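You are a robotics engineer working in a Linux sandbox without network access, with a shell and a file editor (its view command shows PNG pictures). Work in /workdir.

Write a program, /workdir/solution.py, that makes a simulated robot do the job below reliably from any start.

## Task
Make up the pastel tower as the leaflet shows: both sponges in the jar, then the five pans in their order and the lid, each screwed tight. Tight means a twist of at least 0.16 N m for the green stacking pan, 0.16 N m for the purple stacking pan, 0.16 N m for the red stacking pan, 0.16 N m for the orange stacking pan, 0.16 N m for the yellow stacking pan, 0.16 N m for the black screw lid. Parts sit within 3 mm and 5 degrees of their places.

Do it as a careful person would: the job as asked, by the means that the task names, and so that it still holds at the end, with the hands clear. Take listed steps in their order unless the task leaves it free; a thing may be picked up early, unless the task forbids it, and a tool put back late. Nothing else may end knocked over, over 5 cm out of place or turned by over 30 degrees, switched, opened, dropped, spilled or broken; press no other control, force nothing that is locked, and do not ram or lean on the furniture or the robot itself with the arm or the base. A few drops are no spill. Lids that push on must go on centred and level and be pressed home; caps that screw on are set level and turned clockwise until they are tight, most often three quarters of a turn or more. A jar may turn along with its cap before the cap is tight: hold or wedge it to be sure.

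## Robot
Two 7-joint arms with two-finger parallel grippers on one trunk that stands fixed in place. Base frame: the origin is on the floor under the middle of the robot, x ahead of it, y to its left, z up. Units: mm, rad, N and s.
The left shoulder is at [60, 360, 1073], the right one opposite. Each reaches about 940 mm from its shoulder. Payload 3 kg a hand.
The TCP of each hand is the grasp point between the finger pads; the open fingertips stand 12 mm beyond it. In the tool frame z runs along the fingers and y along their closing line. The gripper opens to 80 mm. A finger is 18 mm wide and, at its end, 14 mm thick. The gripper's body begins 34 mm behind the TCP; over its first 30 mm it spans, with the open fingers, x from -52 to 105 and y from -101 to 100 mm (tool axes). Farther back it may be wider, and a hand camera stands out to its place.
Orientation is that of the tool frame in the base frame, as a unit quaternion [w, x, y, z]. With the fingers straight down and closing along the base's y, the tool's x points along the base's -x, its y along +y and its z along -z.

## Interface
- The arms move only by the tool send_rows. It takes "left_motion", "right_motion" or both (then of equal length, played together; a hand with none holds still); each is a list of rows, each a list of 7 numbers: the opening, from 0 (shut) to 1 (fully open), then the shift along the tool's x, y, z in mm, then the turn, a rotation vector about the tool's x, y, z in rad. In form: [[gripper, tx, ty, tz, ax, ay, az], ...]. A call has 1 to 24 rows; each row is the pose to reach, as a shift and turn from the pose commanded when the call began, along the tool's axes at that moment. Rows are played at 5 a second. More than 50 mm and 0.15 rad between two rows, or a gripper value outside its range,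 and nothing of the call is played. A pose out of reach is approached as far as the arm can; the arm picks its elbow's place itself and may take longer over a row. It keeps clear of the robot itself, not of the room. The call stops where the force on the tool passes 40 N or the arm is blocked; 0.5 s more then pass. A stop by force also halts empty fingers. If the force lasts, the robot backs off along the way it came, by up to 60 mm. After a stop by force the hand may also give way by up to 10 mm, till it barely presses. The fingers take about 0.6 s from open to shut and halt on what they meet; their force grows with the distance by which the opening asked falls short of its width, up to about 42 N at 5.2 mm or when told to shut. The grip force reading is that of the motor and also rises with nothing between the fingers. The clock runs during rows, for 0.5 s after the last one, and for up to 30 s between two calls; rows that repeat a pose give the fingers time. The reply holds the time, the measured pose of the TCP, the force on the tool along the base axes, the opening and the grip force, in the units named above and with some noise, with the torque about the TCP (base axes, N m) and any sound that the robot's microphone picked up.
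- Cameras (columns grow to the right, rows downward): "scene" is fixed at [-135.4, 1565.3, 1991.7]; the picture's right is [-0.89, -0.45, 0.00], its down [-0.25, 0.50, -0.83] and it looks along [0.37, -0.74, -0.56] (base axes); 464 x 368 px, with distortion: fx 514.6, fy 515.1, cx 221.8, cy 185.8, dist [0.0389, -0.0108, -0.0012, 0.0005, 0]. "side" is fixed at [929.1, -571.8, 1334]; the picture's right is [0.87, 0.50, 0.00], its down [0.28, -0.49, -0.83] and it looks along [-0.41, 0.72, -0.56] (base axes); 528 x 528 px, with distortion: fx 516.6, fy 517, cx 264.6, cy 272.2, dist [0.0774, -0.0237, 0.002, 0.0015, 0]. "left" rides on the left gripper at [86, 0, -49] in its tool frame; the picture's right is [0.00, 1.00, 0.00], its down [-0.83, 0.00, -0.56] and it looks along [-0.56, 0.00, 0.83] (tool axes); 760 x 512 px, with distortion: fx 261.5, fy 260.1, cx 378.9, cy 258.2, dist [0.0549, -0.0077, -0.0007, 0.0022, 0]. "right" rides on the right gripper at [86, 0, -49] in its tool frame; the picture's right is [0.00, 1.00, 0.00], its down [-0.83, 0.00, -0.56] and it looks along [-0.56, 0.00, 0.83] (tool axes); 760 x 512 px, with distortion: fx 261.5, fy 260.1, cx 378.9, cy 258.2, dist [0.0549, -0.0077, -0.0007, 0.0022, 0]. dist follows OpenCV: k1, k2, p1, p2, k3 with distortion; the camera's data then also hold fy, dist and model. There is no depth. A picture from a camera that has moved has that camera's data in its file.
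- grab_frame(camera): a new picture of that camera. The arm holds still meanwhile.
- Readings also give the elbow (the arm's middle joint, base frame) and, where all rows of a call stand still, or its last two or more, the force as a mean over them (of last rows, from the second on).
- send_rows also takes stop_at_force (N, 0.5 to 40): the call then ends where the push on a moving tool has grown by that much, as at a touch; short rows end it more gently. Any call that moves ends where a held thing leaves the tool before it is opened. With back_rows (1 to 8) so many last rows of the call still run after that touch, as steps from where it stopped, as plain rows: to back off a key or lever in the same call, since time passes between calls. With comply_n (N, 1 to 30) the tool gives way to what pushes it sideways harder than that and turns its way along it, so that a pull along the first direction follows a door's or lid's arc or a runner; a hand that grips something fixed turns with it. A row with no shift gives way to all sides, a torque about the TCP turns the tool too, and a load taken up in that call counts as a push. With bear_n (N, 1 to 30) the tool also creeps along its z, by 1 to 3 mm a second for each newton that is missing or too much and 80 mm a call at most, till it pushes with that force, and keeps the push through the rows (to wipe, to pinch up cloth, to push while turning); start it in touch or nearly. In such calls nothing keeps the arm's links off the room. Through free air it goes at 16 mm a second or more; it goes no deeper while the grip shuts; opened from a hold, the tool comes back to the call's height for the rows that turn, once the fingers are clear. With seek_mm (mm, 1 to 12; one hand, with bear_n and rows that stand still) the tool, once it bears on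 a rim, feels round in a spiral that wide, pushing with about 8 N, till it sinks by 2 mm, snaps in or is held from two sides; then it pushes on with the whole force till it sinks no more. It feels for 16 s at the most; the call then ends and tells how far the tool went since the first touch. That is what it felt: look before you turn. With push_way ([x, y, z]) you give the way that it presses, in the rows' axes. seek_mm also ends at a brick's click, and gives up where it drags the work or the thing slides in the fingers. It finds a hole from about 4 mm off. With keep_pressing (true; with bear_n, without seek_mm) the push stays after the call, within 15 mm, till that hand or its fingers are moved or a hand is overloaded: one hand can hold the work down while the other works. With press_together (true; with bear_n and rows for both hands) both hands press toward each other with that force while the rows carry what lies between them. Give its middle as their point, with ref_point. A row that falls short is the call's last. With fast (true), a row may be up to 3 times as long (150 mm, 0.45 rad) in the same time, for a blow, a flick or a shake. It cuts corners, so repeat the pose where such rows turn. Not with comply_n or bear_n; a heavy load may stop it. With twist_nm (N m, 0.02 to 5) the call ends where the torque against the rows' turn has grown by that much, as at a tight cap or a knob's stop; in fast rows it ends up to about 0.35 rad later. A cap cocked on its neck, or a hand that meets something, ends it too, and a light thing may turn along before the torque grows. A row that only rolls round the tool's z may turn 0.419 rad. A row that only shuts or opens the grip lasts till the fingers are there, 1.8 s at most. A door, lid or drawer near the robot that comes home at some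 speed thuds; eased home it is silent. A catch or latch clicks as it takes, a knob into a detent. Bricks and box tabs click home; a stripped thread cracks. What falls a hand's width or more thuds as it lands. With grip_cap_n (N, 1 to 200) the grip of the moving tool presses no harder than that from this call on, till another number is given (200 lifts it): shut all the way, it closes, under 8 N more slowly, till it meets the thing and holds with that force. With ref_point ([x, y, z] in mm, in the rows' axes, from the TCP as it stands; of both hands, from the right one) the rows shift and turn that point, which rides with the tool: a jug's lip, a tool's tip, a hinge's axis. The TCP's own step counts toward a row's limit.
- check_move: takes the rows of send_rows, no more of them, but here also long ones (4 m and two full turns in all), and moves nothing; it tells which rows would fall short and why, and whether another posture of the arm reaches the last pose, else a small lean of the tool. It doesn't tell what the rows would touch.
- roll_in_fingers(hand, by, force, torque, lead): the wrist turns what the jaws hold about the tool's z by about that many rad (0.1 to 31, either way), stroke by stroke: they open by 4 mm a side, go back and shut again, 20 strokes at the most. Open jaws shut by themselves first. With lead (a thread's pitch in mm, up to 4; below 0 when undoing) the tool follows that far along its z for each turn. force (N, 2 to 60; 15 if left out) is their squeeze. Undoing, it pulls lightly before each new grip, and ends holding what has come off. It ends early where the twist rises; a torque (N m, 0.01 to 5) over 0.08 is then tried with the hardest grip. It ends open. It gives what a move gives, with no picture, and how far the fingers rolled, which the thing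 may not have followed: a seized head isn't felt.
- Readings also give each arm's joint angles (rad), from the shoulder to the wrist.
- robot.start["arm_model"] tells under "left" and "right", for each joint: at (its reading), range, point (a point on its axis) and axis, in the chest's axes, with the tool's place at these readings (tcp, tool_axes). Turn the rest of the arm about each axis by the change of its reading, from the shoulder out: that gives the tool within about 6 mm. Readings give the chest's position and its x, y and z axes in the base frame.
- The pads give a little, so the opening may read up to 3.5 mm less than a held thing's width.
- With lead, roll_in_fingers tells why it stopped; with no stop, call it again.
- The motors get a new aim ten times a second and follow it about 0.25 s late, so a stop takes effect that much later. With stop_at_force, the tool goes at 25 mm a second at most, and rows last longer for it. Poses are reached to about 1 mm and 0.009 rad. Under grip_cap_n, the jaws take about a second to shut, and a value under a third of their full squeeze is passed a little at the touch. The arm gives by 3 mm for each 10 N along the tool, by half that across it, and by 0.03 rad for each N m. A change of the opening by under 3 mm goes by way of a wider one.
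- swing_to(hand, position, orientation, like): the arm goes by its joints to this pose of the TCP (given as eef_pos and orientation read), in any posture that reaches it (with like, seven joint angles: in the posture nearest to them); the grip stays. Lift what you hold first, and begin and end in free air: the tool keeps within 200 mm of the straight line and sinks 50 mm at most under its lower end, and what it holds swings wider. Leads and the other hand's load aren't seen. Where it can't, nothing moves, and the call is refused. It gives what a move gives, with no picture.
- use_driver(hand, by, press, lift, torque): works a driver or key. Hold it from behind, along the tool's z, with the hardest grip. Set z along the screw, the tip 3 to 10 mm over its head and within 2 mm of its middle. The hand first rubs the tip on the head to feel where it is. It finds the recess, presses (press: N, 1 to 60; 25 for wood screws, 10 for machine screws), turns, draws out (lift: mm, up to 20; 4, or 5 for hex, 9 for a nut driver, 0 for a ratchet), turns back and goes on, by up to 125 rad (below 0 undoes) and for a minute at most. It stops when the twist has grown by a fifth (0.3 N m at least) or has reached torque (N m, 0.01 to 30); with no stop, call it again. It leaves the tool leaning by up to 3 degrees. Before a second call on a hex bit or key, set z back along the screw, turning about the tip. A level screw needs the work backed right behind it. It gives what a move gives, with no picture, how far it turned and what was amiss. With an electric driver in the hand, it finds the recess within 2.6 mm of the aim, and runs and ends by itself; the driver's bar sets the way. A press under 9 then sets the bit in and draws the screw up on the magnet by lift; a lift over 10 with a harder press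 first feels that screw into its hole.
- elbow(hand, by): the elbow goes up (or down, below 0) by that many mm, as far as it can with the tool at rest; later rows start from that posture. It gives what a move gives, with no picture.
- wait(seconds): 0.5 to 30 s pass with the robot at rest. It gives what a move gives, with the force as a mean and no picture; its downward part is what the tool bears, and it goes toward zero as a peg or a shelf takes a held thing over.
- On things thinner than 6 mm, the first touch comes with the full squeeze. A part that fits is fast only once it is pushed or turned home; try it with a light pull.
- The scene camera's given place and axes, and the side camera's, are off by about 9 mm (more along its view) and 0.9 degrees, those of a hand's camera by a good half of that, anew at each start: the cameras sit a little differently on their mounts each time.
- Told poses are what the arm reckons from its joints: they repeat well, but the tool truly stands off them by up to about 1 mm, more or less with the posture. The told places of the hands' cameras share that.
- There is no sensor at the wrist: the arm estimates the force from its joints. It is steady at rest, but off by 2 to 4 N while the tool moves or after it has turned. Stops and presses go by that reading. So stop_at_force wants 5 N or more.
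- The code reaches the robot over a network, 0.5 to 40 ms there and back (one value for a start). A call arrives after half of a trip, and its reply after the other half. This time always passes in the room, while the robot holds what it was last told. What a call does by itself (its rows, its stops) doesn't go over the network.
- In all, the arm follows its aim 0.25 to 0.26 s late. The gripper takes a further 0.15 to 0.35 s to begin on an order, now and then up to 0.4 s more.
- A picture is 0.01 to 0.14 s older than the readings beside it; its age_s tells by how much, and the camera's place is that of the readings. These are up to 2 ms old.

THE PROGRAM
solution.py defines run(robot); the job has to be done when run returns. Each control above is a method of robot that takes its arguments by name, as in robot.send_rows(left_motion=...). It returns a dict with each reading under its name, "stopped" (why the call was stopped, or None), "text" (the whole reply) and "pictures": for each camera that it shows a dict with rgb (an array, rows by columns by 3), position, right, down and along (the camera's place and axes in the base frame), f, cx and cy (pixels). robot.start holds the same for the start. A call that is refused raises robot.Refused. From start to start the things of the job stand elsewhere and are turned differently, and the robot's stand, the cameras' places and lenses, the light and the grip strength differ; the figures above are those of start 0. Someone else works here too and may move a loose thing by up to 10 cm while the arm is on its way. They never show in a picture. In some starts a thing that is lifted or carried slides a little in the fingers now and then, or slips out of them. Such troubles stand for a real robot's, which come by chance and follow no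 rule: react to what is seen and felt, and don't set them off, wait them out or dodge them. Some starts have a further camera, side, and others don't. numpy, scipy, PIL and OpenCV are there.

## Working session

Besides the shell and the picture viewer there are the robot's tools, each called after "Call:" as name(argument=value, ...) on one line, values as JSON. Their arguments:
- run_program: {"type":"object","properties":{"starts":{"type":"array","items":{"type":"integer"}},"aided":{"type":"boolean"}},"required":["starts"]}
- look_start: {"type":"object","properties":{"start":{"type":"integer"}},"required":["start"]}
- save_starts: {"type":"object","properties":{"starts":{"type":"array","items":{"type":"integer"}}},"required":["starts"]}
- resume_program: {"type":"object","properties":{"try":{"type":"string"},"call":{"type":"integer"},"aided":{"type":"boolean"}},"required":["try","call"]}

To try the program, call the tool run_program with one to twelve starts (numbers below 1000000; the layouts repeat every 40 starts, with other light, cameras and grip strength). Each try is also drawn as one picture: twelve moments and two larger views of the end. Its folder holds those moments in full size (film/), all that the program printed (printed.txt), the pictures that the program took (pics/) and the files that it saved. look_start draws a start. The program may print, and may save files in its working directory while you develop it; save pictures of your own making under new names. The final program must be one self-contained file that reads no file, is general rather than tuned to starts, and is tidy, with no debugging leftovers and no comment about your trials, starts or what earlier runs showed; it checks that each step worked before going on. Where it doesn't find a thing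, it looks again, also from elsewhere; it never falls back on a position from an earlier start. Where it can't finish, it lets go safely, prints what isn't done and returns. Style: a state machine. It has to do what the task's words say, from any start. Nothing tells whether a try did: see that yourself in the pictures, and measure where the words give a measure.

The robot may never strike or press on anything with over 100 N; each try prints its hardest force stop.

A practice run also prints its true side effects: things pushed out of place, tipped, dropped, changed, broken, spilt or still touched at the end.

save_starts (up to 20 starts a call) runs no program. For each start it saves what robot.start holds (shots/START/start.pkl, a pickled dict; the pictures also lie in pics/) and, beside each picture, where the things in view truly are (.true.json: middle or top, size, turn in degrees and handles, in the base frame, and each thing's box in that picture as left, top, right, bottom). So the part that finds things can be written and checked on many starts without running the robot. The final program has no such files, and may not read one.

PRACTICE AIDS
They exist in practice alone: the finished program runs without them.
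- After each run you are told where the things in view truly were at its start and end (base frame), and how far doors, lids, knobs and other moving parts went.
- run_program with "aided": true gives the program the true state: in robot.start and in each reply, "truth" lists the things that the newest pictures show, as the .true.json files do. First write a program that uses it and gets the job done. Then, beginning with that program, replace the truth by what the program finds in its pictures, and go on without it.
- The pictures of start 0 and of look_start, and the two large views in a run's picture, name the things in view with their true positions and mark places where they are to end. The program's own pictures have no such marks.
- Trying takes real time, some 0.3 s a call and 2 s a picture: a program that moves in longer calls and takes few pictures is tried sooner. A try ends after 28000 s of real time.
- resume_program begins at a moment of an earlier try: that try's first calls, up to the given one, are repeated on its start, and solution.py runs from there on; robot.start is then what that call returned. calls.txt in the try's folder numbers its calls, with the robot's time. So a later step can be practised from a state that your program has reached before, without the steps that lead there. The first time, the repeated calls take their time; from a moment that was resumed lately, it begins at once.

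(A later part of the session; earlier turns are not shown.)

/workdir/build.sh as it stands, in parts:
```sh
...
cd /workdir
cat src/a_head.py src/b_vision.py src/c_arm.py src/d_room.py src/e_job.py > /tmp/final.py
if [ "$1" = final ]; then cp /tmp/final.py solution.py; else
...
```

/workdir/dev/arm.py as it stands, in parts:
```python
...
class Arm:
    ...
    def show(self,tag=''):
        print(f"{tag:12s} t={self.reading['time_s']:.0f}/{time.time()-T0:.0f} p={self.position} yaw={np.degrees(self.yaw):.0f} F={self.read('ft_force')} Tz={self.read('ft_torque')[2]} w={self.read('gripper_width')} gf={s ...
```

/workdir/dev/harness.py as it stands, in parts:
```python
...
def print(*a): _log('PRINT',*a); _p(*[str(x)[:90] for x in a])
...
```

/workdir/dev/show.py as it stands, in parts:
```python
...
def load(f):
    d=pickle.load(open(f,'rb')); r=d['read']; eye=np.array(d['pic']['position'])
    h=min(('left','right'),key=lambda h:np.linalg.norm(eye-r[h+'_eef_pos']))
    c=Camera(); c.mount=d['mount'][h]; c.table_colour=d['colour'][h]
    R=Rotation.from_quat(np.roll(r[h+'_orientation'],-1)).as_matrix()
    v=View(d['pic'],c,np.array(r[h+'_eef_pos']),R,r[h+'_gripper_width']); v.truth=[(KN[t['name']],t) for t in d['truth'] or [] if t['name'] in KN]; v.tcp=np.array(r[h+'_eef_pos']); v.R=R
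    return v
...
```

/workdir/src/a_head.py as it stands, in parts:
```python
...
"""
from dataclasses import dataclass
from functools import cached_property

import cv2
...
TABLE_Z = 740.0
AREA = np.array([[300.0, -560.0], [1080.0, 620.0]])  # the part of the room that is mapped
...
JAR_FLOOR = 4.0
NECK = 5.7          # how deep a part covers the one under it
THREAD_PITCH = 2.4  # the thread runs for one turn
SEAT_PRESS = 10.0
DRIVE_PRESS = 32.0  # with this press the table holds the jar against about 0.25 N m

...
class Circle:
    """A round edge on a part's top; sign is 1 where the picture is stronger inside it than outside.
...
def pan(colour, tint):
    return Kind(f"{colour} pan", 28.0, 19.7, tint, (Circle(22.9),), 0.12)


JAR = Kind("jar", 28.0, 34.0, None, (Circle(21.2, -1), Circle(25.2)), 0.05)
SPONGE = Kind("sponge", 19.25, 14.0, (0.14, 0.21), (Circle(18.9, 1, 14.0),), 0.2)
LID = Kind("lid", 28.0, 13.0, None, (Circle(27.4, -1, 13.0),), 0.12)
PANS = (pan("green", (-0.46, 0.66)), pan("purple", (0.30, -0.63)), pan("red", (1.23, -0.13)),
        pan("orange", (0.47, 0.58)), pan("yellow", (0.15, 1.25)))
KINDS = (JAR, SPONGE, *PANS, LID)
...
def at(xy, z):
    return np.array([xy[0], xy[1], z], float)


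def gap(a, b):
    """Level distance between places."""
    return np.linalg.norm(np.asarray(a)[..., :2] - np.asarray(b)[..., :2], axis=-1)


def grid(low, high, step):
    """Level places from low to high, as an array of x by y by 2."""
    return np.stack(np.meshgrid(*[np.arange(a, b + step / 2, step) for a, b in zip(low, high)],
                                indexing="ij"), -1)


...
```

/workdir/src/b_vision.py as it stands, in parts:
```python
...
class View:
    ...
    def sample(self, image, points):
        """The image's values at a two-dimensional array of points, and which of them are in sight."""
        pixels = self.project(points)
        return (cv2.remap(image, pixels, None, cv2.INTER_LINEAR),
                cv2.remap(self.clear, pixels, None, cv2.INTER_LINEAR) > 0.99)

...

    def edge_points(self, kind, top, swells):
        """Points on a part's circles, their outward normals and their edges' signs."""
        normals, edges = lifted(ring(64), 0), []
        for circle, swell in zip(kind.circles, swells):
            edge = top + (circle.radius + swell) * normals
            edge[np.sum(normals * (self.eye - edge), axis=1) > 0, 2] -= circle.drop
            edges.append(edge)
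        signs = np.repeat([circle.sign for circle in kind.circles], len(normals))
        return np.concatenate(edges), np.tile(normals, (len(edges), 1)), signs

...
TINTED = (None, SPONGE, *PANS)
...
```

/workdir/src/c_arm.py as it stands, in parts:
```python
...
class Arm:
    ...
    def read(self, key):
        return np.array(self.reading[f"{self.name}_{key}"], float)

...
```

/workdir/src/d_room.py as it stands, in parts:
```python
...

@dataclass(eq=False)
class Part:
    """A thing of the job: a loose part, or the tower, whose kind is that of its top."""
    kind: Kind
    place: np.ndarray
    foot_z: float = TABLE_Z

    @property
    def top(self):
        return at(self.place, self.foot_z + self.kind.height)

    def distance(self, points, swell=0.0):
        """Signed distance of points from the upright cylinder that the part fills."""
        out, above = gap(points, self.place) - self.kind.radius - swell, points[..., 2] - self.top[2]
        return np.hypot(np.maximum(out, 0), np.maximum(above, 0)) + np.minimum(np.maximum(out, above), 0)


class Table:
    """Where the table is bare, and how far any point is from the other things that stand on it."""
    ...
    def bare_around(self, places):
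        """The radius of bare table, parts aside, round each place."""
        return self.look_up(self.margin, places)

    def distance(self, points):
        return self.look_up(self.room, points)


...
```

View /workdir/v/a.png

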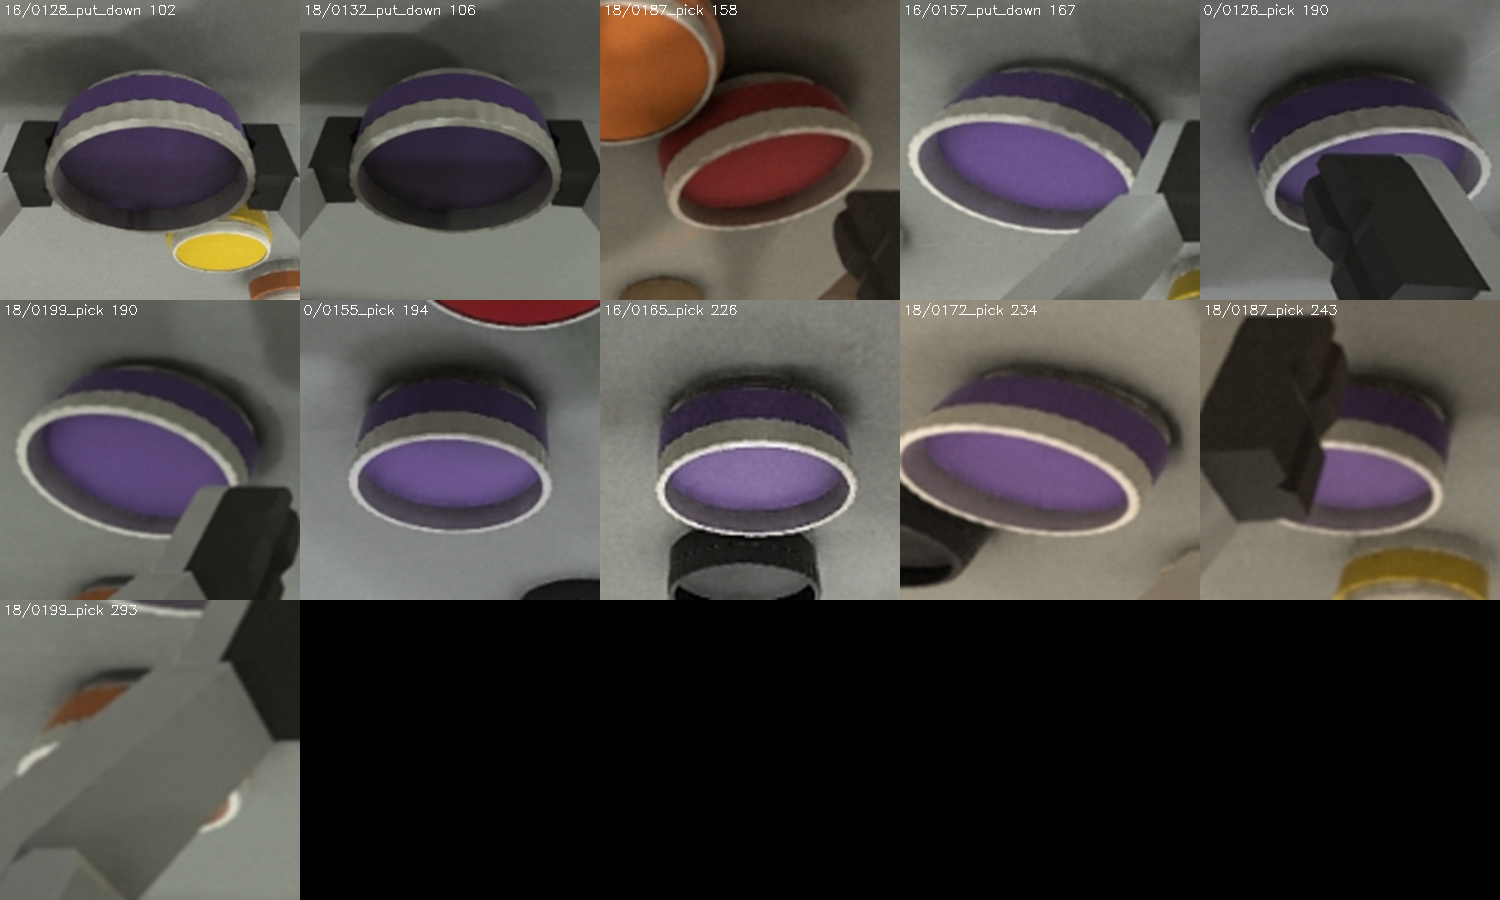

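```bash
cd /workdir && python - <<'E'
s=open('src/d_room.py').read()
def rep(a,b):
    global s
    assert s.count(a)==1,(s.count(a),a)
    s=s.replace(a,b)
rep('''@dataclass(eq=False)
class Part:
    """A thing of the job: a loose part, or the tower, whose kind is that of its top."""
    kind: Kind
    place: np.ndarray
    foot_z: float = TABLE_Z

    @property
    def top(self):
        return at(self.place, self.foot_z + self.kind.height)
''','''class Lie(Enum):
    UPRIGHT = "on its foot"
    INVERTED = "upside down"
    FLAT = "on one face or the other"
    ASKEW = "leaning, on its edge or perched on the tower"


@dataclass(eq=False)
class Part:
    """A thing of the job: a loose part, or the tower, whose kind is that of its top."""
    kind: Kind
    place: np.ndarray
    foot_z: float = TABLE_Z  # the height of what it rests on
    lie: Lie = Lie.UPRIGHT
    axis: tuple = (0.0, 0.0, 1.0)
    raised: float = 0.0      # by how much its middle is higher than if it lay flat

    @property
    def top(self):
        return at(self.place, self.foot_z + self.kind.height + 2 * self.raised)
''')
s=s.rstrip('\n')+'''


def shows_colour(kind, points, rays, middles, axes):
    """For each pose of a part, whether each line of sight meets it where it has its own colour."""
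    offsets = points - middles[:, None]
    along, slope = np.einsum("pnk,pk->pn", offsets, axes), axes @ rays.T
    a, b = 1 - slope ** 2, np.einsum("pnk,nk->pn", offsets, rays) - along * slope
    c = np.einsum("pnk,pnk->pn", offsets, offsets) - along ** 2

    def within(radius, level):
        way = (level - kind.height / 2 - along) / slope
        return c + way * (2 * b + way * a) < radius ** 2

    with np.errstate(all="ignore"):
        wall = kind.height / 2 + along - slope * (b + np.sqrt(b * b - a * (c - kind.radius ** 2))) / a
        if kind not in PANS:
            return (wall > 0) & (wall < kind.height) | within(kind.radius, 0) | within(kind.radius, kind.height)
        shoulder = kind.height - NECK
        ledge = within(kind.radius, shoulder) & ~within(NECK_RADIUS, shoulder) & ~within(NECK_RADIUS, kind.height)
        face = np.where(slope < 0, within(PASTEL_RADIUS, kind.height) | ledge,
                        within(NECK_RADIUS, 0) & within(NECK_RADIUS, NECK))
        return face | (wall > NECK) & (wall < shoulder)


def fit_pose(views, kind, guess, tower):
    """Finds how a part lies near a guessed middle, by the patch of its colour in each view.

    Gives the overlap of the patches with those that the pose would show, the middle and the axis.
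    """
    points, rays, colours = [], [], []
    for view in views:
        across = np.linalg.svd((guess - view.eye)[None])[2][1:]
        plane = grid([-42] * 2, [42] * 2, 3.5).reshape(-1, 2)
        plane = guess + plane[gap(plane, [0, 0]) < kind.radius + 14] @ across
        ray = (plane - view.eye) / np.linalg.norm(plane - view.eye, axis=1, keepdims=True)
        colour, seen = (values[0] for values in view.sample(view.patch(kind), plane[None]))
        seen &= tower.distance(plane - np.arange(25, 180, 6.0)[:, None, None] * ray).min(0) > 1
        points, rays, colours = [*points, plane[seen]], [*rays, ray[seen]], [*colours, colour[seen]]
    points, rays, colours = (np.concatenate(values, dtype=np.float32) for values in (points, rays, colours))
    chance = np.random.default_rng(0)
    poses = np.tile([[*guess, 0, 0, 1], [*guess, 0, 0, -1]], (12, 1))
    for spread in np.geomspace(1.0, 0.04, 14):
        young = np.repeat(poses, 9, axis=0)
        young += spread * chance.normal(size=young.shape) * [8, 8, 8, 0.8, 0.8, 0.8]
        young[::9, 3:] *= -1
        poses = np.vstack([poses, young], dtype=np.float32)
        poses[:, 3:] /= np.linalg.norm(poses[:, 3:], axis=1, keepdims=True)
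        shown = shows_colour(kind, points, rays, poses[:, :3], poses[:, 3:])
        shared = shown @ colours
        overlaps = shared / np.maximum(shown.sum(1) + colours.sum() - shared, 100)
        poses = poses[np.argsort(-overlaps)[:24]]
    return overlaps.max(), *poses[0].astype(float).reshape(2, 3)


def find_fallen(views, kind, table, tower):
    """The parts of a kind, however they lie on the table or on the tower, the surest first."""
    places = grid(*AREA, 6.0)
    on_tower = gap(places, tower.place) < 24
    middles = np.dstack([places, np.where(on_tower, tower.top[2] + 6, TABLE_Z + 14)])
    colours, seen = np.array([view.sample(view.patch(kind), middles) for view in views]).swapaxes(0, 1)
    shares = ndimage.uniform_filter((colours * seen).sum(0) / np.maximum(seen.sum(0), 2), 5)
    shares *= (table.bare_around(places) > 4) | on_tower
    fits = []
    for _ in range(4):
        peak = np.unravel_index(np.argmax(shares), shares.shape)
        if shares[peak] < 0.2:
            break
        shares[(gap(places, places[peak]) < 40) & (on_tower == on_tower[peak])] = 0
        fits.append(fit_pose(views, kind, middles[peak], tower))
    parts = []
    for overlap, middle, axis in sorted(fits, key=lambda fit: -fit[0]):
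        perched = gap(middle, tower.place) < 29 and middle[2] > tower.top[2]
        if overlap < 0.5 or not perched and (middle[2] > TABLE_Z + 55 or gap(middle, tower.place) < 25):
            continue
        if all(gap(middle, part.place) > 25 for part in parts):
            foot_z = tower.top[2] - 2 if perched else TABLE_Z
            raised = middle[2] - foot_z - kind.height / 2
            if perched or raised > 4:
                parts.append(Part(kind, middle[:2], foot_z, Lie.ASKEW, tuple(axis), raised))
            else:
                parts.append(Part(kind, middle[:2], lie=Lie.UPRIGHT if kind is SPONGE else Lie.FLAT))
    return parts


'''
open('src/d_room.py','w').write(s)
s=open('src/a_head.py').read()
rep('from dataclasses import dataclass\n','from dataclasses import dataclass\nfrom enum import Enum\n')
rep('''NECK = 5.7          # how deep a part covers the one under it
''','''NECK = 5.7          # how deep a part covers the one under it
NECK_RADIUS = 25.2
PASTEL_RADIUS = 22.9
''')
rep('(Circle(22.9),)','(Circle(PASTEL_RADIUS),)'); rep('Circle(25.2)','Circle(NECK_RADIUS)')
open('src/a_head.py','w').write(s)
s=open('src/b_vision.py').read()
rep('''    def edge_points(self''','''    def patch(self, kind):
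        """How surely each pixel has the kind's colour, from 0 to 1."""
        lightness, _, nearest = self.shades
        if kind is LID:
            return np.clip(-2.5 * (lightness + 0.4), 0, 1) * (nearest == 0)
        return np.float32(nearest == TINTED.index(kind))

    def edge_points(self''')
open('src/b_vision.py','w').write(s)
E
cat > dev/fall.py <<'E'
import glob,time
exec(open('dev/show.py').read())
def survey_table(d):
    fs=sorted(glob.glob(d+'/0*.pkl')); last=pickle.load(open(fs[-1],'rb'))
    def ld(f):
        v=load(f); h='left' if np.allclose(v.tcp,pickle.load(open(f,'rb'))['read']['left_eef_pos']) else 'right'
        v.camera.mount=last['mount'][h]; v.camera.table_colour=last['colour'][h]; return v
    vs=[ld(f) for f in fs[:8]]
    parts=[Part(k,np.array(t['centre'][:2])) for v in vs for k,t in v.truth]
    return Table(vs,parts),vs,ld
_f=fit_pose; FITS=[]
def fit_pose(*a):
    r=_f(*a); FITS.append(r); return r
def test(views,table,kinds,top=JAR,n=0):
    T={(k.name,tuple(t['centre'])):t for v in views for k,t in v.truth}
    jar=[t for (k,_),t in T.items() if k=='jar'][0]
    tower=Part(top,np.array(jar['centre'][:2]),TABLE_Z+(28.3+14*(n-1) if n else 0))
    for k in kinds:
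        FITS.clear(); t0=time.time(); ps=find_fallen(views,k,table,tower)
        out=[]
        for p in ps:
            tr=min([t for (kk,_),t in T.items() if kk==k.name],key=lambda t:gap(t['centre'],p.place))
            ov,mid,ax=min(FITS,key=lambda f:gap(f[1],p.place))
            out.append(f"{p.lie.name} ov{ov:.2f} err{np.round(mid-tr['centre'],1)} tilt{np.degrees(np.arccos(ax[2])):.0f}/{tr['tilt']}")
        print(f'  {k.name[:6]:7}{time.time()-t0:.1f}s',[round(float(f[0]),2) for f in FITS],' ; '.join(out))
if __name__=='__main__':
    table,vs,ld=survey_table('runs/021_start18'); odd=[ld(f) for f in sorted(glob.glob('runs/021_start18/*odd.pkl'))]
    for sub in (odd,odd[:4],odd[4:]): print('odd',len(sub)); test(sub,table,KINDS[1:])
    table,vs,ld=survey_table('runs/020_start2'); odd=[ld(f) for f in sorted(glob.glob('runs/020_start2/032?_search.pkl'))]
    print('perched'); test(odd,table,[PANS[3],PANS[4],LID],PANS[2],3)
E
python dev/fall.py
```

```text
odd 8
  sponge 1.5s [0.93, 0.94, 0.48, 0.45] UPRIGHT ov0.94 err[ 0.6 -0.3  1. ] tilt4/0 ; UPRIGHT ov0.93 err[0.  0.6 0.5] tilt5/0
  green  0.7s [0.77, 0.73] FLAT ov0.77 err[ 1.4 -1.4  0.8] tilt179/0 ; ASKEW ov0.73 err[-52.8 567.7  31.6] tilt166/0
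  purple 0.4s [0.81] FLAT ov0.81 err[0.5 0.1 0.5] tilt179/180
  red pa 0.4s [0.44] 
  orange 0.4s [0.77] FLAT ov0.77 err[ 0.5 -0.3  0.2] tilt177/180
  yellow 0.8s [0.68, 0.69] ASKEW ov0.69 err[-2.6 -2.1 -2.7] tilt132/50
  lid    1.3s [0.87, 0.87, 0.16, 0.16] FLAT ov0.87 err[ 1.   0.3 -1.1] tilt178/180
odd 4
  sponge 0.5s [0.95, 0.96, 0.57, 0.57] UPRIGHT ov0.96 err[ 0.4 -0.2  0.8] tilt170/0 ; UPRIGHT ov0.95 err[-0.3  1.   1.3] tilt177/0 ; ASKEW ov0.57 err[ -85.5 -101.5   24.3] tilt157/0
  green  0.6s [0.81, 0.76, 0.8] FLAT ov0.81 err[-0.9 -1.4  1.6] tilt178/0 ; ASKEW ov0.76 err[-50.2 568.8  26.1] tilt156/0
  purple 0.2s [0.83] FLAT ov0.83 err[ 1.4 -2.3 -3.2] tilt177/180
  red pa 0.2s [0.55] FLAT ov0.55 err[ 0.1 -1.5 -1.2] tilt176/180
  orange 0.4s [0.77, 0.24] FLAT ov0.77 err[ 2.4 -2.6 -2.6] tilt175/180
  yellow 0.4s [0.65, 0.68] ASKEW ov0.68 err[-2.5 -1.7 -1.3] tilt131/50
  lid    0.7s [0.83, 0.31, 0.83, 0.19] FLAT ov0.83 err[ 1.3 -0.  -3.3] tilt172/180
odd 4
  sponge 0.5s [0.95, 0.94, 0.43, 0.44] UPRIGHT ov0.95 err[ 0.6 -0.1  0.7] tilt6/0 ; UPRIGHT ov0.94 err[0.5 0.5 0.2] tilt22/0
  green  0.2s [0.77] FLAT ov0.77 err[ 1.3 -0.3  0.1] tilt173/0
  purple 0.2s [0.82] FLAT ov0.82 err[ 0.5  0.9 -0.1] tilt179/180
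  red pa 0.2s [0.39] 
  orange 0.2s [0.75] FLAT ov0.75 err[ 0.2 -0.9  0.9] tilt178/180
  yellow 0.4s [0.73, 0.74] ASKEW ov0.74 err[-12.8  -6.4   7.9] tilt165/50
  lid    0.7s [0.91, 0.93, 0.39, 0.36] FLAT ov0.93 err[ 0.3 -2.   1.3] tilt174/180
perched
  orange 0.8s [0.84, 0.24, 0.48, 0.04] ASKEW ov0.84 err[1.7 1.  0.4] tilt171/10
  yellow 0.2s [0.74] FLAT ov0.74 err[ 2.1  1.4 -1.1] tilt175/0
  lid    0.4s [0.73, 0.66] FLAT ov0.73 err[-0.5 -0.8 -1.5] tilt3/0
```

```bash
cd /workdir; ls; wc -l src/*.py; cat build.sh; cat src/a_head.py
```

```text
__pycache__
build.sh
dev
pics
runs
shots
solution.py
src
src_v1
start0
tools_list.py
v
  101 src/a_head.py
  220 src/b_vision.py
  181 src/c_arm.py
  182 src/d_room.py
  620 src/e_job.py
 1304 total
#!/bin/bash
# ./build.sh final | dev [extra.py]
cd /workdir
cat src/a_head.py src/b_vision.py src/c_arm.py src/d_room.py src/e_job.py > /tmp/final.py
if [ "$1" = final ]; then cp /tmp/final.py solution.py; else
{ cat /tmp/final.py; echo "_SAVE=${SAVE:-False}"; echo "_STATES='survey calibrate choose pick put_down bring drop_sponge count_sponges seat lower_tower tighten recover search turn_over inspect finish'.split()"; echo "def _pre(job): pass"; cat dev/harness.py; [ -n "$2" ] && cat $2; } > solution.py; fi
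python -m py_compile solution.py && wc -l solution.py
"""Makes up the pastel tower: two sponges in the jar, five pans and the lid screwed on tight.

Lengths are in mm, angles in rad, forces in N; places are in the robot's base frame.
"""
from dataclasses import dataclass
from enum import Enum
from functools import cached_property

import cv2
import numpy as np
from scipy import ndimage
from scipy.optimize import least_squares
from scipy.spatial.transform import Rotation

TABLE_Z = 740.0
AREA = np.array([[300.0, -560.0], [1080.0, 620.0]])  # the part of the room that is mapped
DOWN = np.diag([-1.0, 1.0, -1.0])                    # the tool's axes with the fingers straight down
TIP = 12.0                                           # from the TCP to the fingertips
FULL_OPENING = 80.0

JAR_FLOOR = 4.0
NECK = 5.7          # how deep a part covers the one under it
NECK_RADIUS = 25.2
PASTEL_RADIUS = 22.9
THREAD_PITCH = 2.4  # the thread runs for one turn
SEAT_PRESS = 10.0
DRIVE_PRESS = 32.0  # with this press the table holds the jar against about 0.25 N m


class Setback(Exception):
    """A step did not work out; the job goes on from a fresh look."""


@dataclass(frozen=True)
class Circle:
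    """A round edge on a part's top; sign is 1 where the picture is stronger inside it than outside.

    Where the edge is the outline of a wall, it lies lower by drop on the camera's side.
    """
    radius: float
    sign: int = 1
    drop: float = 0.0


@dataclass(frozen=True)
class Kind:
    """A round part: its size, its tint against the table's, its edges and their least contrast."""
    name: str
    radius: float
    height: float
    tint: tuple
    circles: tuple
    contrast: float


def pan(colour, tint):
    return Kind(f"{colour} pan", 28.0, 19.7, tint, (Circle(PASTEL_RADIUS),), 0.12)


JAR = Kind("jar", 28.0, 34.0, None, (Circle(21.2, -1), Circle(NECK_RADIUS)), 0.05)
SPONGE = Kind("sponge", 19.25, 14.0, (0.14, 0.21), (Circle(18.9, 1, 14.0),), 0.2)
LID = Kind("lid", 28.0, 13.0, None, (Circle(27.4, -1, 13.0),), 0.12)
PANS = (pan("green", (-0.46, 0.66)), pan("purple", (0.30, -0.63)), pan("red", (1.23, -0.13)),
        pan("orange", (0.47, 0.58)), pan("yellow", (0.15, 1.25)))
KINDS = (JAR, SPONGE, *PANS, LID)


def turn(vector):
    return Rotation.from_rotvec(vector).as_matrix()


def attitude(yaw, tilt=0.0):
    """The tool's axes; a tilt above zero swings the fingertips towards the camera's side."""
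    return turn([0, 0, yaw]) @ turn([0, tilt, 0]) @ DOWN


def at(xy, z):
    return np.array([xy[0], xy[1], z], float)


def gap(a, b):
    """Level distance between places."""
    return np.linalg.norm(np.asarray(a)[..., :2] - np.asarray(b)[..., :2], axis=-1)


def grid(low, high, step):
    """Level places from low to high, as an array of x by y by 2."""
    return np.stack(np.meshgrid(*[np.arange(a, b + step / 2, step) for a, b in zip(low, high)],
                                indexing="ij"), -1)


def ring(count):
    """Level unit vectors, evenly spread."""
    angles = np.linspace(0, 2 * np.pi, count, endpoint=False)
    return np.column_stack([np.cos(angles), np.sin(angles)])


def lifted(xy, z):
    return np.concatenate([xy, np.full(xy.shape[:-1] + (1,), float(z))], -1)
```

```bash
cd /workdir; cat src/b_vision.py
```

```text
# ---------------------------------------------------------------- seeing

class Camera:
    """What is learnt about a hand's camera: its mount's error and the table's colour in it."""

    def __init__(self):
        self.mount = np.zeros(6)
        self.table_colour = None
        self.tracks = []
        self.exact = False

    def calibrate(self, groups):
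        """Sets the mount so that the sightings of each group, all of one resting part, agree."""
        for group in (group for group in groups if len(group) > 1):
            self.tracks.append((np.array([s.view.told_eye for s in group]),
                                np.array([s.view.told_axes for s in group]),
                                np.array([(s.top - s.view.eye) @ s.view.axes for s in group]),
                                group[0].top[2]))

        def misfit(mount):
            errors = [mount / [5.0, 5.0, 10.0, 0.012, 0.012, 0.012]]
            for eyes, axes, sights, z in self.tracks:
                eyes = eyes + axes @ mount[:3]
                rays = np.einsum("nij,nj->ni", axes, sights @ turn(mount[3:]).T)
                places = (eyes + rays * ((z - eyes[:, 2]) / rays[:, 2])[:, None])[:, :2]
                doubt = 0.1 + (np.linalg.norm(sights, axis=1, keepdims=True) / 500) ** 2
                middle = np.sum(places / doubt ** 2, 0) / np.sum(1 / doubt ** 2)
                errors.append(((places - middle) / doubt).ravel())
            return np.concatenate(errors)

        self.mount = least_squares(misfit, self.mount, loss="soft_l1", x_scale=[1] * 3 + [0.003] * 3).x


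@dataclass
class Sighting:
    """A part seen in a view: the middle of its top at the assumed height, by how much its radius
    seemed too large there, and the share of its edges that were found."""
    kind: Kind
    view: "View"
    top: np.ndarray
    swell: float
    support: float


class View:
    """A picture of a hand's camera, with the means to measure round parts in it."""

    def __init__(self, picture, camera, tcp, tool_axes, width):
        self.picture, self.camera = picture, camera
        self.told_eye = np.array(picture["position"], float)
        self.told_axes = np.column_stack([picture[key] for key in ("right", "down", "along")])
        self.rgb = cv2.GaussianBlur(picture["rgb"].astype(np.float32), (0, 0), 0.7)
        self.clear = np.ones(self.rgb.shape[:2], np.float32)
        margin = 1.5 if camera.mount.any() else 8.0
        for side in (-1, 1):
            finger = [(x * (9 + margin), side * (width / 2 + y), z)
                      for x in (-1, 1) for y, z in ((-margin, 12 + margin), (15 + margin, 12 + margin),
                                                    (-margin, -14), (10, -34), (32 + margin, -34))]
            outline = self.project(tcp + np.array(finger) @ tool_axes.T)
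            cv2.fillConvexPoly(self.clear, cv2.convexHull(outline.astype(np.int32)), 0)

    @property
    def eye(self):
        return self.told_eye + self.told_axes @ self.camera.mount[:3]

    @property
    def axes(self):
        return self.told_axes @ turn(self.camera.mount[3:])

    def project(self, points):
        local = (points - self.eye) @ self.axes
        x, y = np.moveaxis(local[..., :2] / np.maximum(local[..., 2:], 1e-3), -1, 0)
        k1, k2, p1, p2, k3 = self.picture["dist"]
        r2 = np.minimum(x * x + y * y, 4.5)
        scale = 1 + r2 * (k1 + r2 * (k2 + r2 * k3))
        u = self.picture["f"] * (x * scale + 2 * p1 * x * y + p2 * (r2 + 2 * x * x))
        v = self.picture["fy"] * (y * scale + 2 * p2 * x * y + p1 * (r2 + 2 * y * y))
        pixels = np.stack([u + self.picture["cx"], v + self.picture["cy"]], -1)
        return np.where(local[..., 2:] > 1, np.clip(pixels, -2000, 2000), -2000).astype(np.float32)

    def sample(self, image, points):
        """The image's values at a two-dimensional array of points, and which of them are in sight."""
        pixels = self.project(points)
        return (cv2.remap(image, pixels, None, cv2.INTER_LINEAR),
                cv2.remap(self.clear, pixels, None, cv2.INTER_LINEAR) > 0.99)

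    @cached_property
    def shades(self):
        """Each pixel's lightness, tint and nearest kind; lightness and tint are zero for the table."""
        level = np.log((self.rgb + 4) / (self.camera.table_colour + 4)).astype(np.float32)
        tint = -np.diff(level, axis=-1)
        return level.mean(-1), tint, nearest_tint(tint)

    def channel(self, kind):
        """The image in which this kind's edges stand out."""
        lightness, tint, _ = self.shades
        if kind.tint is None:
            return lightness
        if kind is SPONGE:
            return tint @ np.float32(kind.tint) / np.float32(np.dot(kind.tint, kind.tint))
        colour = np.exp(-np.cumsum([0, *kind.tint]))
        colour = (colour - colour.mean()) / colour.max()
        return self.rgb @ np.float32(colour / (colour @ colour) / self.camera.table_colour)

    def patch(self, kind):
        """How surely each pixel has the kind's colour, from 0 to 1."""
        lightness, _, nearest = self.shades
        if kind is LID:
            return np.clip(-2.5 * (lightness + 0.4), 0, 1) * (nearest == 0)
        return np.float32(nearest == TINTED.index(kind))

    def edge_points(self, kind, top, swells):
        """Points on a part's circles, their outward normals and their edges' signs."""
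        normals, edges = lifted(ring(64), 0), []
        for circle, swell in zip(kind.circles, swells):
            edge = top + (circle.radius + swell) * normals
            edge[np.sum(normals * (self.eye - edge), axis=1) > 0, 2] -= circle.drop
            edges.append(edge)
        signs = np.repeat([circle.sign for circle in kind.circles], len(normals))
        return np.concatenate(edges), np.tile(normals, (len(edges), 1)), signs

    def measure(self, kind, guess, leeway=5.0):
        """Fits the kind's circles to the picture's edges near the guessed middle of its top."""
        image = self.channel(kind)
        pixel = np.linalg.norm(guess - self.eye) / self.picture["f"]
        span = max(0.9, 1.3 * pixel)
        swells = np.zeros(len(kind.circles))
        points, normals, signs = self.edge_points(kind, guess, swells)
        shifts = lifted(grid([-leeway] * 2, [leeway] * 2, 1.0).reshape(-1, 1, 2), 0)
        inner, inner_seen = self.sample(image, points + shifts - span * normals)
        outer, outer_seen = self.sample(image, points + shifts + span * normals)
        steps = np.clip((inner - outer) * signs, -kind.contrast, 4 * kind.contrast)
        top = guess + shifts[np.argmax((steps * inner_seen * outer_seen).sum(1)), 0]
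        design = np.column_stack([normals[:, :2], np.repeat(np.eye(len(swells)), 64, axis=0)])
        for window, give in ((10, 1.0), (7, 0.6), (5, 0.4), (5, 0.4)):
            points = self.edge_points(kind, top, swells)[0]
            offsets = np.arange(-window - 4, window + 5) * span / 4
            profile, seen = self.sample(image, points[:, None] + offsets[:, None] * normals[:, None])
            steps = (profile[:, :-8] - profile[:, 8:]) * signs[:, None]
            peak = steps.max(1)
            weights = np.maximum(steps - 0.8 * peak[:, None], 0) + 1e-9
            found = weights @ offsets[4:-4] / weights.sum(1)
            usable = seen.all(1) & (peak > kind.contrast)
            change, tolerance = np.zeros(design.shape[1]), max(give, 0.6 * pixel)
            for _ in range(5):
                weight = usable / (1 + ((found - design @ change) / tolerance) ** 2) ** 2
                change = np.linalg.solve(design.T * weight @ design + 0.05 * np.eye(len(change)),
                                         design.T * weight @ found)
            top, swells = top + at(change, 0), swells + change[2:]
        agreeing = usable & (np.abs(found - design @ change) < 1.5 * tolerance)
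        support = agreeing.sum() / max(seen.all(1).sum(), 0.7 * len(points))
        plausible = np.abs(swells).max() < 2.5 and self.looks_like(kind, top)
        return Sighting(kind, self, top, swells.mean(), support if plausible else 0.0)

    def ring_shade(self, top, radii):
        """The lightness of a level ring and the kind whose tint it has; None for grey."""
        points = top + lifted(np.multiply.outer(radii, ring(32)), 0)
        (lightness, _), (tint, seen) = (self.sample(image, points) for image in self.shades[:2])
        if not seen.any():
            return 0.0, None
        return np.median(lightness[seen]), TINTED[nearest_tint(np.median(tint[seen], 0))]

    def looks_like(self, kind, top):
        """Whether the top at this place has the kind's colours."""
        lightness, tinted = self.ring_shade(top, (6, 12, 15))
        if kind is JAR:
            rim, rim_tinted = self.ring_shade(top, (22.5, 23.5))
            return tinted in (None, SPONGE) and rim_tinted is None and rim > -0.4 and lightness > -1.1
        if kind is LID:
            lightness, tinted = self.ring_shade(top, (18, 21, 24))
            return tinted is None and lightness < -0.25
        return tinted is kind

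    def search(self, kind, low, high, z):
        """All sightings of a kind with its top near the height z, within a level box, best first."""
        step = 2.0
        points = lifted(grid(np.subtract(low, 40), np.add(high, 40), step), z)
        lightness, _, nearest = self.shades
        if kind.tint is None:
            image = lightness if kind is JAR else -lightness
        else:
            image = (nearest == TINTED.index(kind)).astype(np.float32)
        plan, seen = self.sample(image, points)
        around = grid([-40] * 2, [40] * 2, step)
        radii = gap(around, [0, 0])
        quarters = [around @ way >= 0.7 * radii for way in ([1, 0], [0, 1], [-1, 0], [0, -1])]

        def ring_mean(inner, outer, part=True):
            band = ((radii >= inner) & (radii <= outer) & part).astype(np.float32)
            weight = cv2.filter2D(seen.astype(np.float32), -1, band)
            return cv2.filter2D(plan * seen, -1, band) / np.maximum(weight, 0.3 * band.sum())

        if kind is JAR:
            score = np.min([ring_mean(21.5, 25, q) - ring_mean(14, 19, q) for q in quarters], 0)
        else:
            beyond = [ring_mean(kind.radius + 5, kind.radius + 11, q) for q in quarters]
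            score = ring_mean(kind.radius - 16, kind.radius - 4) - np.sort(beyond, 0)[-2:].mean(0)
        score[~seen] = 0
        sightings = []
        for _ in range(12 if kind.tint is None else 5):
            peak = np.unravel_index(np.argmax(score), score.shape)
            if score[peak] < (0.03 if kind is JAR else 0.1):
                break
            score[gap(points, points[peak]) < 30] = 0
            sighting = self.measure(kind, points[peak], 6.0)
            place = sighting.top[:2]
            if sighting.support > 0.65 and np.all((place > low) & (place < high)):
                sightings.append(sighting)
        return sorted(sightings, key=lambda sighting: -sighting.support)


TINTED = (None, SPONGE, *PANS)


def nearest_tint(tint):
    """Index in TINTED of the kind whose tint is nearest; 0 is grey."""
    tints = np.array([(0, 0)] + [kind.tint for kind in TINTED[1:]], np.float32)
    return np.argmin(np.sum((tint[..., None, :] - tints) ** 2, -1), -1)
```

```bash
cd /workdir; cat src/c_arm.py
```

```text
# ---------------------------------------------------------------- moving

class Arm:
    """One arm, led by poses of position, yaw and tilt; the yaw counts on past half a turn."""

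    def __init__(self, robot, name):
        self.robot, self.name = robot, name
        self.side = 1 if name == "left" else -1
        self.shoulder = np.array([60.0, 360.0 * self.side, 1073.0])
        self.reading = robot.start
        self.camera = Camera()
        self.opening = FULL_OPENING
        self.tilt = 0.0

    def read(self, key):
        return np.array(self.reading[f"{self.name}_{key}"], float)

    @property
    def position(self):
        return self.read("eef_pos")

    @property
    def axes(self):
        return Rotation.from_quat(np.roll(self.read("orientation"), -1)).as_matrix()

    @property
    def width(self):
        return float(self.read("gripper_width"))

    @property
    def yaw(self):
        closing_line = self.axes[:, 1]
        yaw = np.arctan2(-closing_line[0], closing_line[1])
        rough = self.bearing(self.position) + self.side * self.read("joint angles")[6]
        return yaw + 2 * np.pi * np.round((rough - yaw) / (2 * np.pi))

    @property
    def push(self):
        """The upward force on the tool, as a mean where the last call gave one."""
        return self.read("mean force" if f"{self.name}_mean force" in self.reading else "ft_force")[2]

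    def bearing(self, place):
        return np.arctan2(place[1] - self.shoulder[1], place[0] - self.shoulder[0])

    def yaw_range(self, place):
        """The least and greatest yaw that the last joint allows over a place."""
        return np.sort(self.bearing(place) + self.side * np.array([-3.4, 1.85]))

    def forearm(self, position, yaw, tilt):
        """Points along the middle of the forearm, from the wrist back, with the arm stretched out."""
        fingers = attitude(yaw, tilt)[:, 2]
        flange = position - 207.0 * fingers
        back = self.shoulder - flange - ((self.shoulder - flange) @ fingers) * fingers
        wrist = flange + 88.0 * back / np.linalg.norm(back)
        return np.linspace(wrist, wrist + 0.4 * (self.shoulder - wrist), 8)

    def spare_reach(self, position, yaw=0.0, tilt=0.0):
        """How far the arm is from being stretched out at a pose."""
        fingers = attitude(yaw, tilt)[:, 2]
        to_shoulder = self.shoulder - (position - 207.0 * fingers)
        along = to_shoulder @ fingers
        across = np.sqrt(np.sum(to_shoulder ** 2, -1) - along ** 2)
        return 719.0 - np.hypot(along, across - 88.0)

    def call(self, control, **arguments):
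        """Calls a control that moves the arm. Gives why it was stopped, if so."""
        try:
            self.reading = control(**arguments)
        except self.robot.Refused as refusal:
            raise Setback(f"a move was refused: {refusal}") from refusal
        if "out of reach" in self.reading["text"] and not self.reading["stopped"]:
            raise Setback(f"the {self.name} hand fell short of its pose")
        return self.reading["stopped"]

    def send(self, rows, **options):
        """Plays rows of shift and turn with the present opening."""
        motion = [[self.opening / FULL_OPENING, *map(float, row)] for row in rows]
        return self.call(self.robot.send_rows, **{f"{self.name}_motion": motion}, **options)

    def play(self, rows, **options):
        """Plays rows that must run to their end."""
        stopped = self.send(rows, **options)
        if stopped:
            raise Setback(stopped)

    def follow(self, poses, step=45.0, hold=0):
        """Goes through free air by way of poses; a repeated pose keeps a corner from being cut."""
        start, start_axes = self.position, self.axes
        lean = Rotation.from_matrix(turn([0, 0, -self.yaw]) @ start_axes @ DOWN).as_rotvec()
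        path = [np.array([*start, self.yaw, *lean])]
        for position, yaw, tilt in poses:
            change = np.array([*position, yaw, 0, tilt, 0]) - path[-1]
            count = max(np.linalg.norm(change[:3]) / step, np.linalg.norm(change[3:]) / 0.135, 1)
            path.extend(np.linspace(path[-1], path[-1] + change, int(np.ceil(count)) + 1)[1:])
        path = [(p[:3], turn([0, 0, p[3]]) @ turn(p[4:]) @ DOWN) for p in path[1:] + path[-1:] * hold]
        self.tilt = poses[-1][2]
        for first in range(0, len(path), 22):
            piece = path[first:first + 22]
            self.play([[*start_axes.T @ (position - start),
                        *Rotation.from_matrix(start_axes.T @ axes).as_rotvec()]
                       for position, axes in piece])
            start, start_axes = piece[-1]

    def swing(self, position, yaw=0.0, tilt=0.0, roll=0.0):
        """Goes by the joints to a pose in free air, and arrives with the elbow up and the wrist unwound."""
        bearing = self.bearing(position)
        posture = [-self.side * bearing, 0.4, 0.0, 1.8, 0.0, 0.9, self.side * (yaw - bearing)]
        orientation = np.roll(Rotation.from_matrix(attitude(yaw, tilt) @ turn([0, 0, roll])).as_quat(), 1)
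        stopped = self.call(self.robot.swing_to, hand=self.name, position=position.tolist(),
                            orientation=orientation.tolist(), like=np.array(posture).tolist())
        self.tilt = tilt
        if stopped:
            raise Setback(stopped)

    def move(self, position, yaw=None, tilt=None, step=45.0, hold=0):
        self.follow([(position, self.yaw if yaw is None else yaw, self.tilt if tilt is None else tilt)],
                    step, hold)

    def settle(self, position, yaw=None):
        """Comes to rest exactly at a position nearby."""
        yaw = self.yaw if yaw is None else yaw
        for _ in range(3):
            self.move(position, yaw, step=20.0, hold=2)
            if gap(self.position, position) < 0.3 and abs(self.position[2] - position[2]) < 1.0:
                break

    def rise(self, height):
        self.move(self.position + [0, 0, height], step=25.0)

    def advance(self, distance, **options):
        """Moves along the fingers."""
        self.play([[0, 0, z, 0, 0, 0] for z in np.linspace(0, distance, 9)[1:]] + [[0, 0, distance, 0, 0, 0]],
                  **options)

    def feel_down(self, z, force=6.0, step=1.5, hold=0):
        """Sinks towards a height. Tells whether the tool met something on the way."""
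        way = self.axes.T @ [0, 0, z - self.position[2]]
        count = int(np.clip(np.ceil(np.linalg.norm(way) / step), 1, 20))
        shares = [*np.arange(1, count + 1) / count, *[1.0] * hold]
        return bool(self.send([[*way * share, 0, 0, 0] for share in shares], stop_at_force=force))

    def sink(self, depth, shares):
        """Rows that bear down, and draw the tool in by as much as the load bends the arm out."""
        inward = (self.shoulder - self.position)[:2] / gap(self.shoulder, self.position)
        way = self.axes.T @ (depth * at(0.2 * inward, -1))
        self.play([[*way * share, 0, 0, 0] for share in shares])

    def press(self, force, unloaded):
        """Bears down with a force."""
        for _ in range(5):
            missing = force - (self.push - unloaded)
            if abs(missing) < 1.5:
                break
            self.sink(np.clip(0.4 * missing, -4.0, 9.0), (0.4, 0.8, 1, 1, 1, 1, 1))

    def twist(self, angle, pitch=0.0):
        """Turns clockwise about the fingers' axis and sinks by the pitch for each turn."""
        for part in np.full(int(np.ceil(angle / 2.8)), angle / np.ceil(angle / 2.8)):
            angles = np.linspace(0, part, int(np.ceil(part / 0.135)) + 1)[1:]
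            self.play([[0, 0, pitch * a / (2 * np.pi), 0, 0, a] for a in angles])

    def grip(self, opening, force=200.0):
        self.opening = opening
        self.play([[0] * 6] * 2, grip_cap_n=force)

    def look(self):
        picture = self.robot.grab_frame(camera=self.name)["pictures"][self.name]
        return View(picture, self.camera, self.position, self.axes, self.width)


def hand_points(opening):
    """Points on the underside of the hand in its own axes: the fingers, and all the rest."""
    fingers = [(x, side * (opening / 2 + y), z) for x in (-9, 0, 9) for side in (-1, 1)
               for y, z in ((0, TIP), (14, TIP), (16, -8), (26, -34))]
    slabs = (([-30, -101], [30, 101], 20.2, -34), ([-52, -28], [-38, 28], 14, -34),
             ([49, -21], [105, 21], 14, -34), ([-52, -28], [-38, 28], 14, -90),
             ([91, -21], [105, 21], 14, -70), ([-55, -55], [55, 55], 55, -130))
    body = [lifted(grid(low, high, step).reshape(-1, 2), z) for low, high, step, z in slabs]
    return np.array(fingers, float), np.concatenate(body)
```

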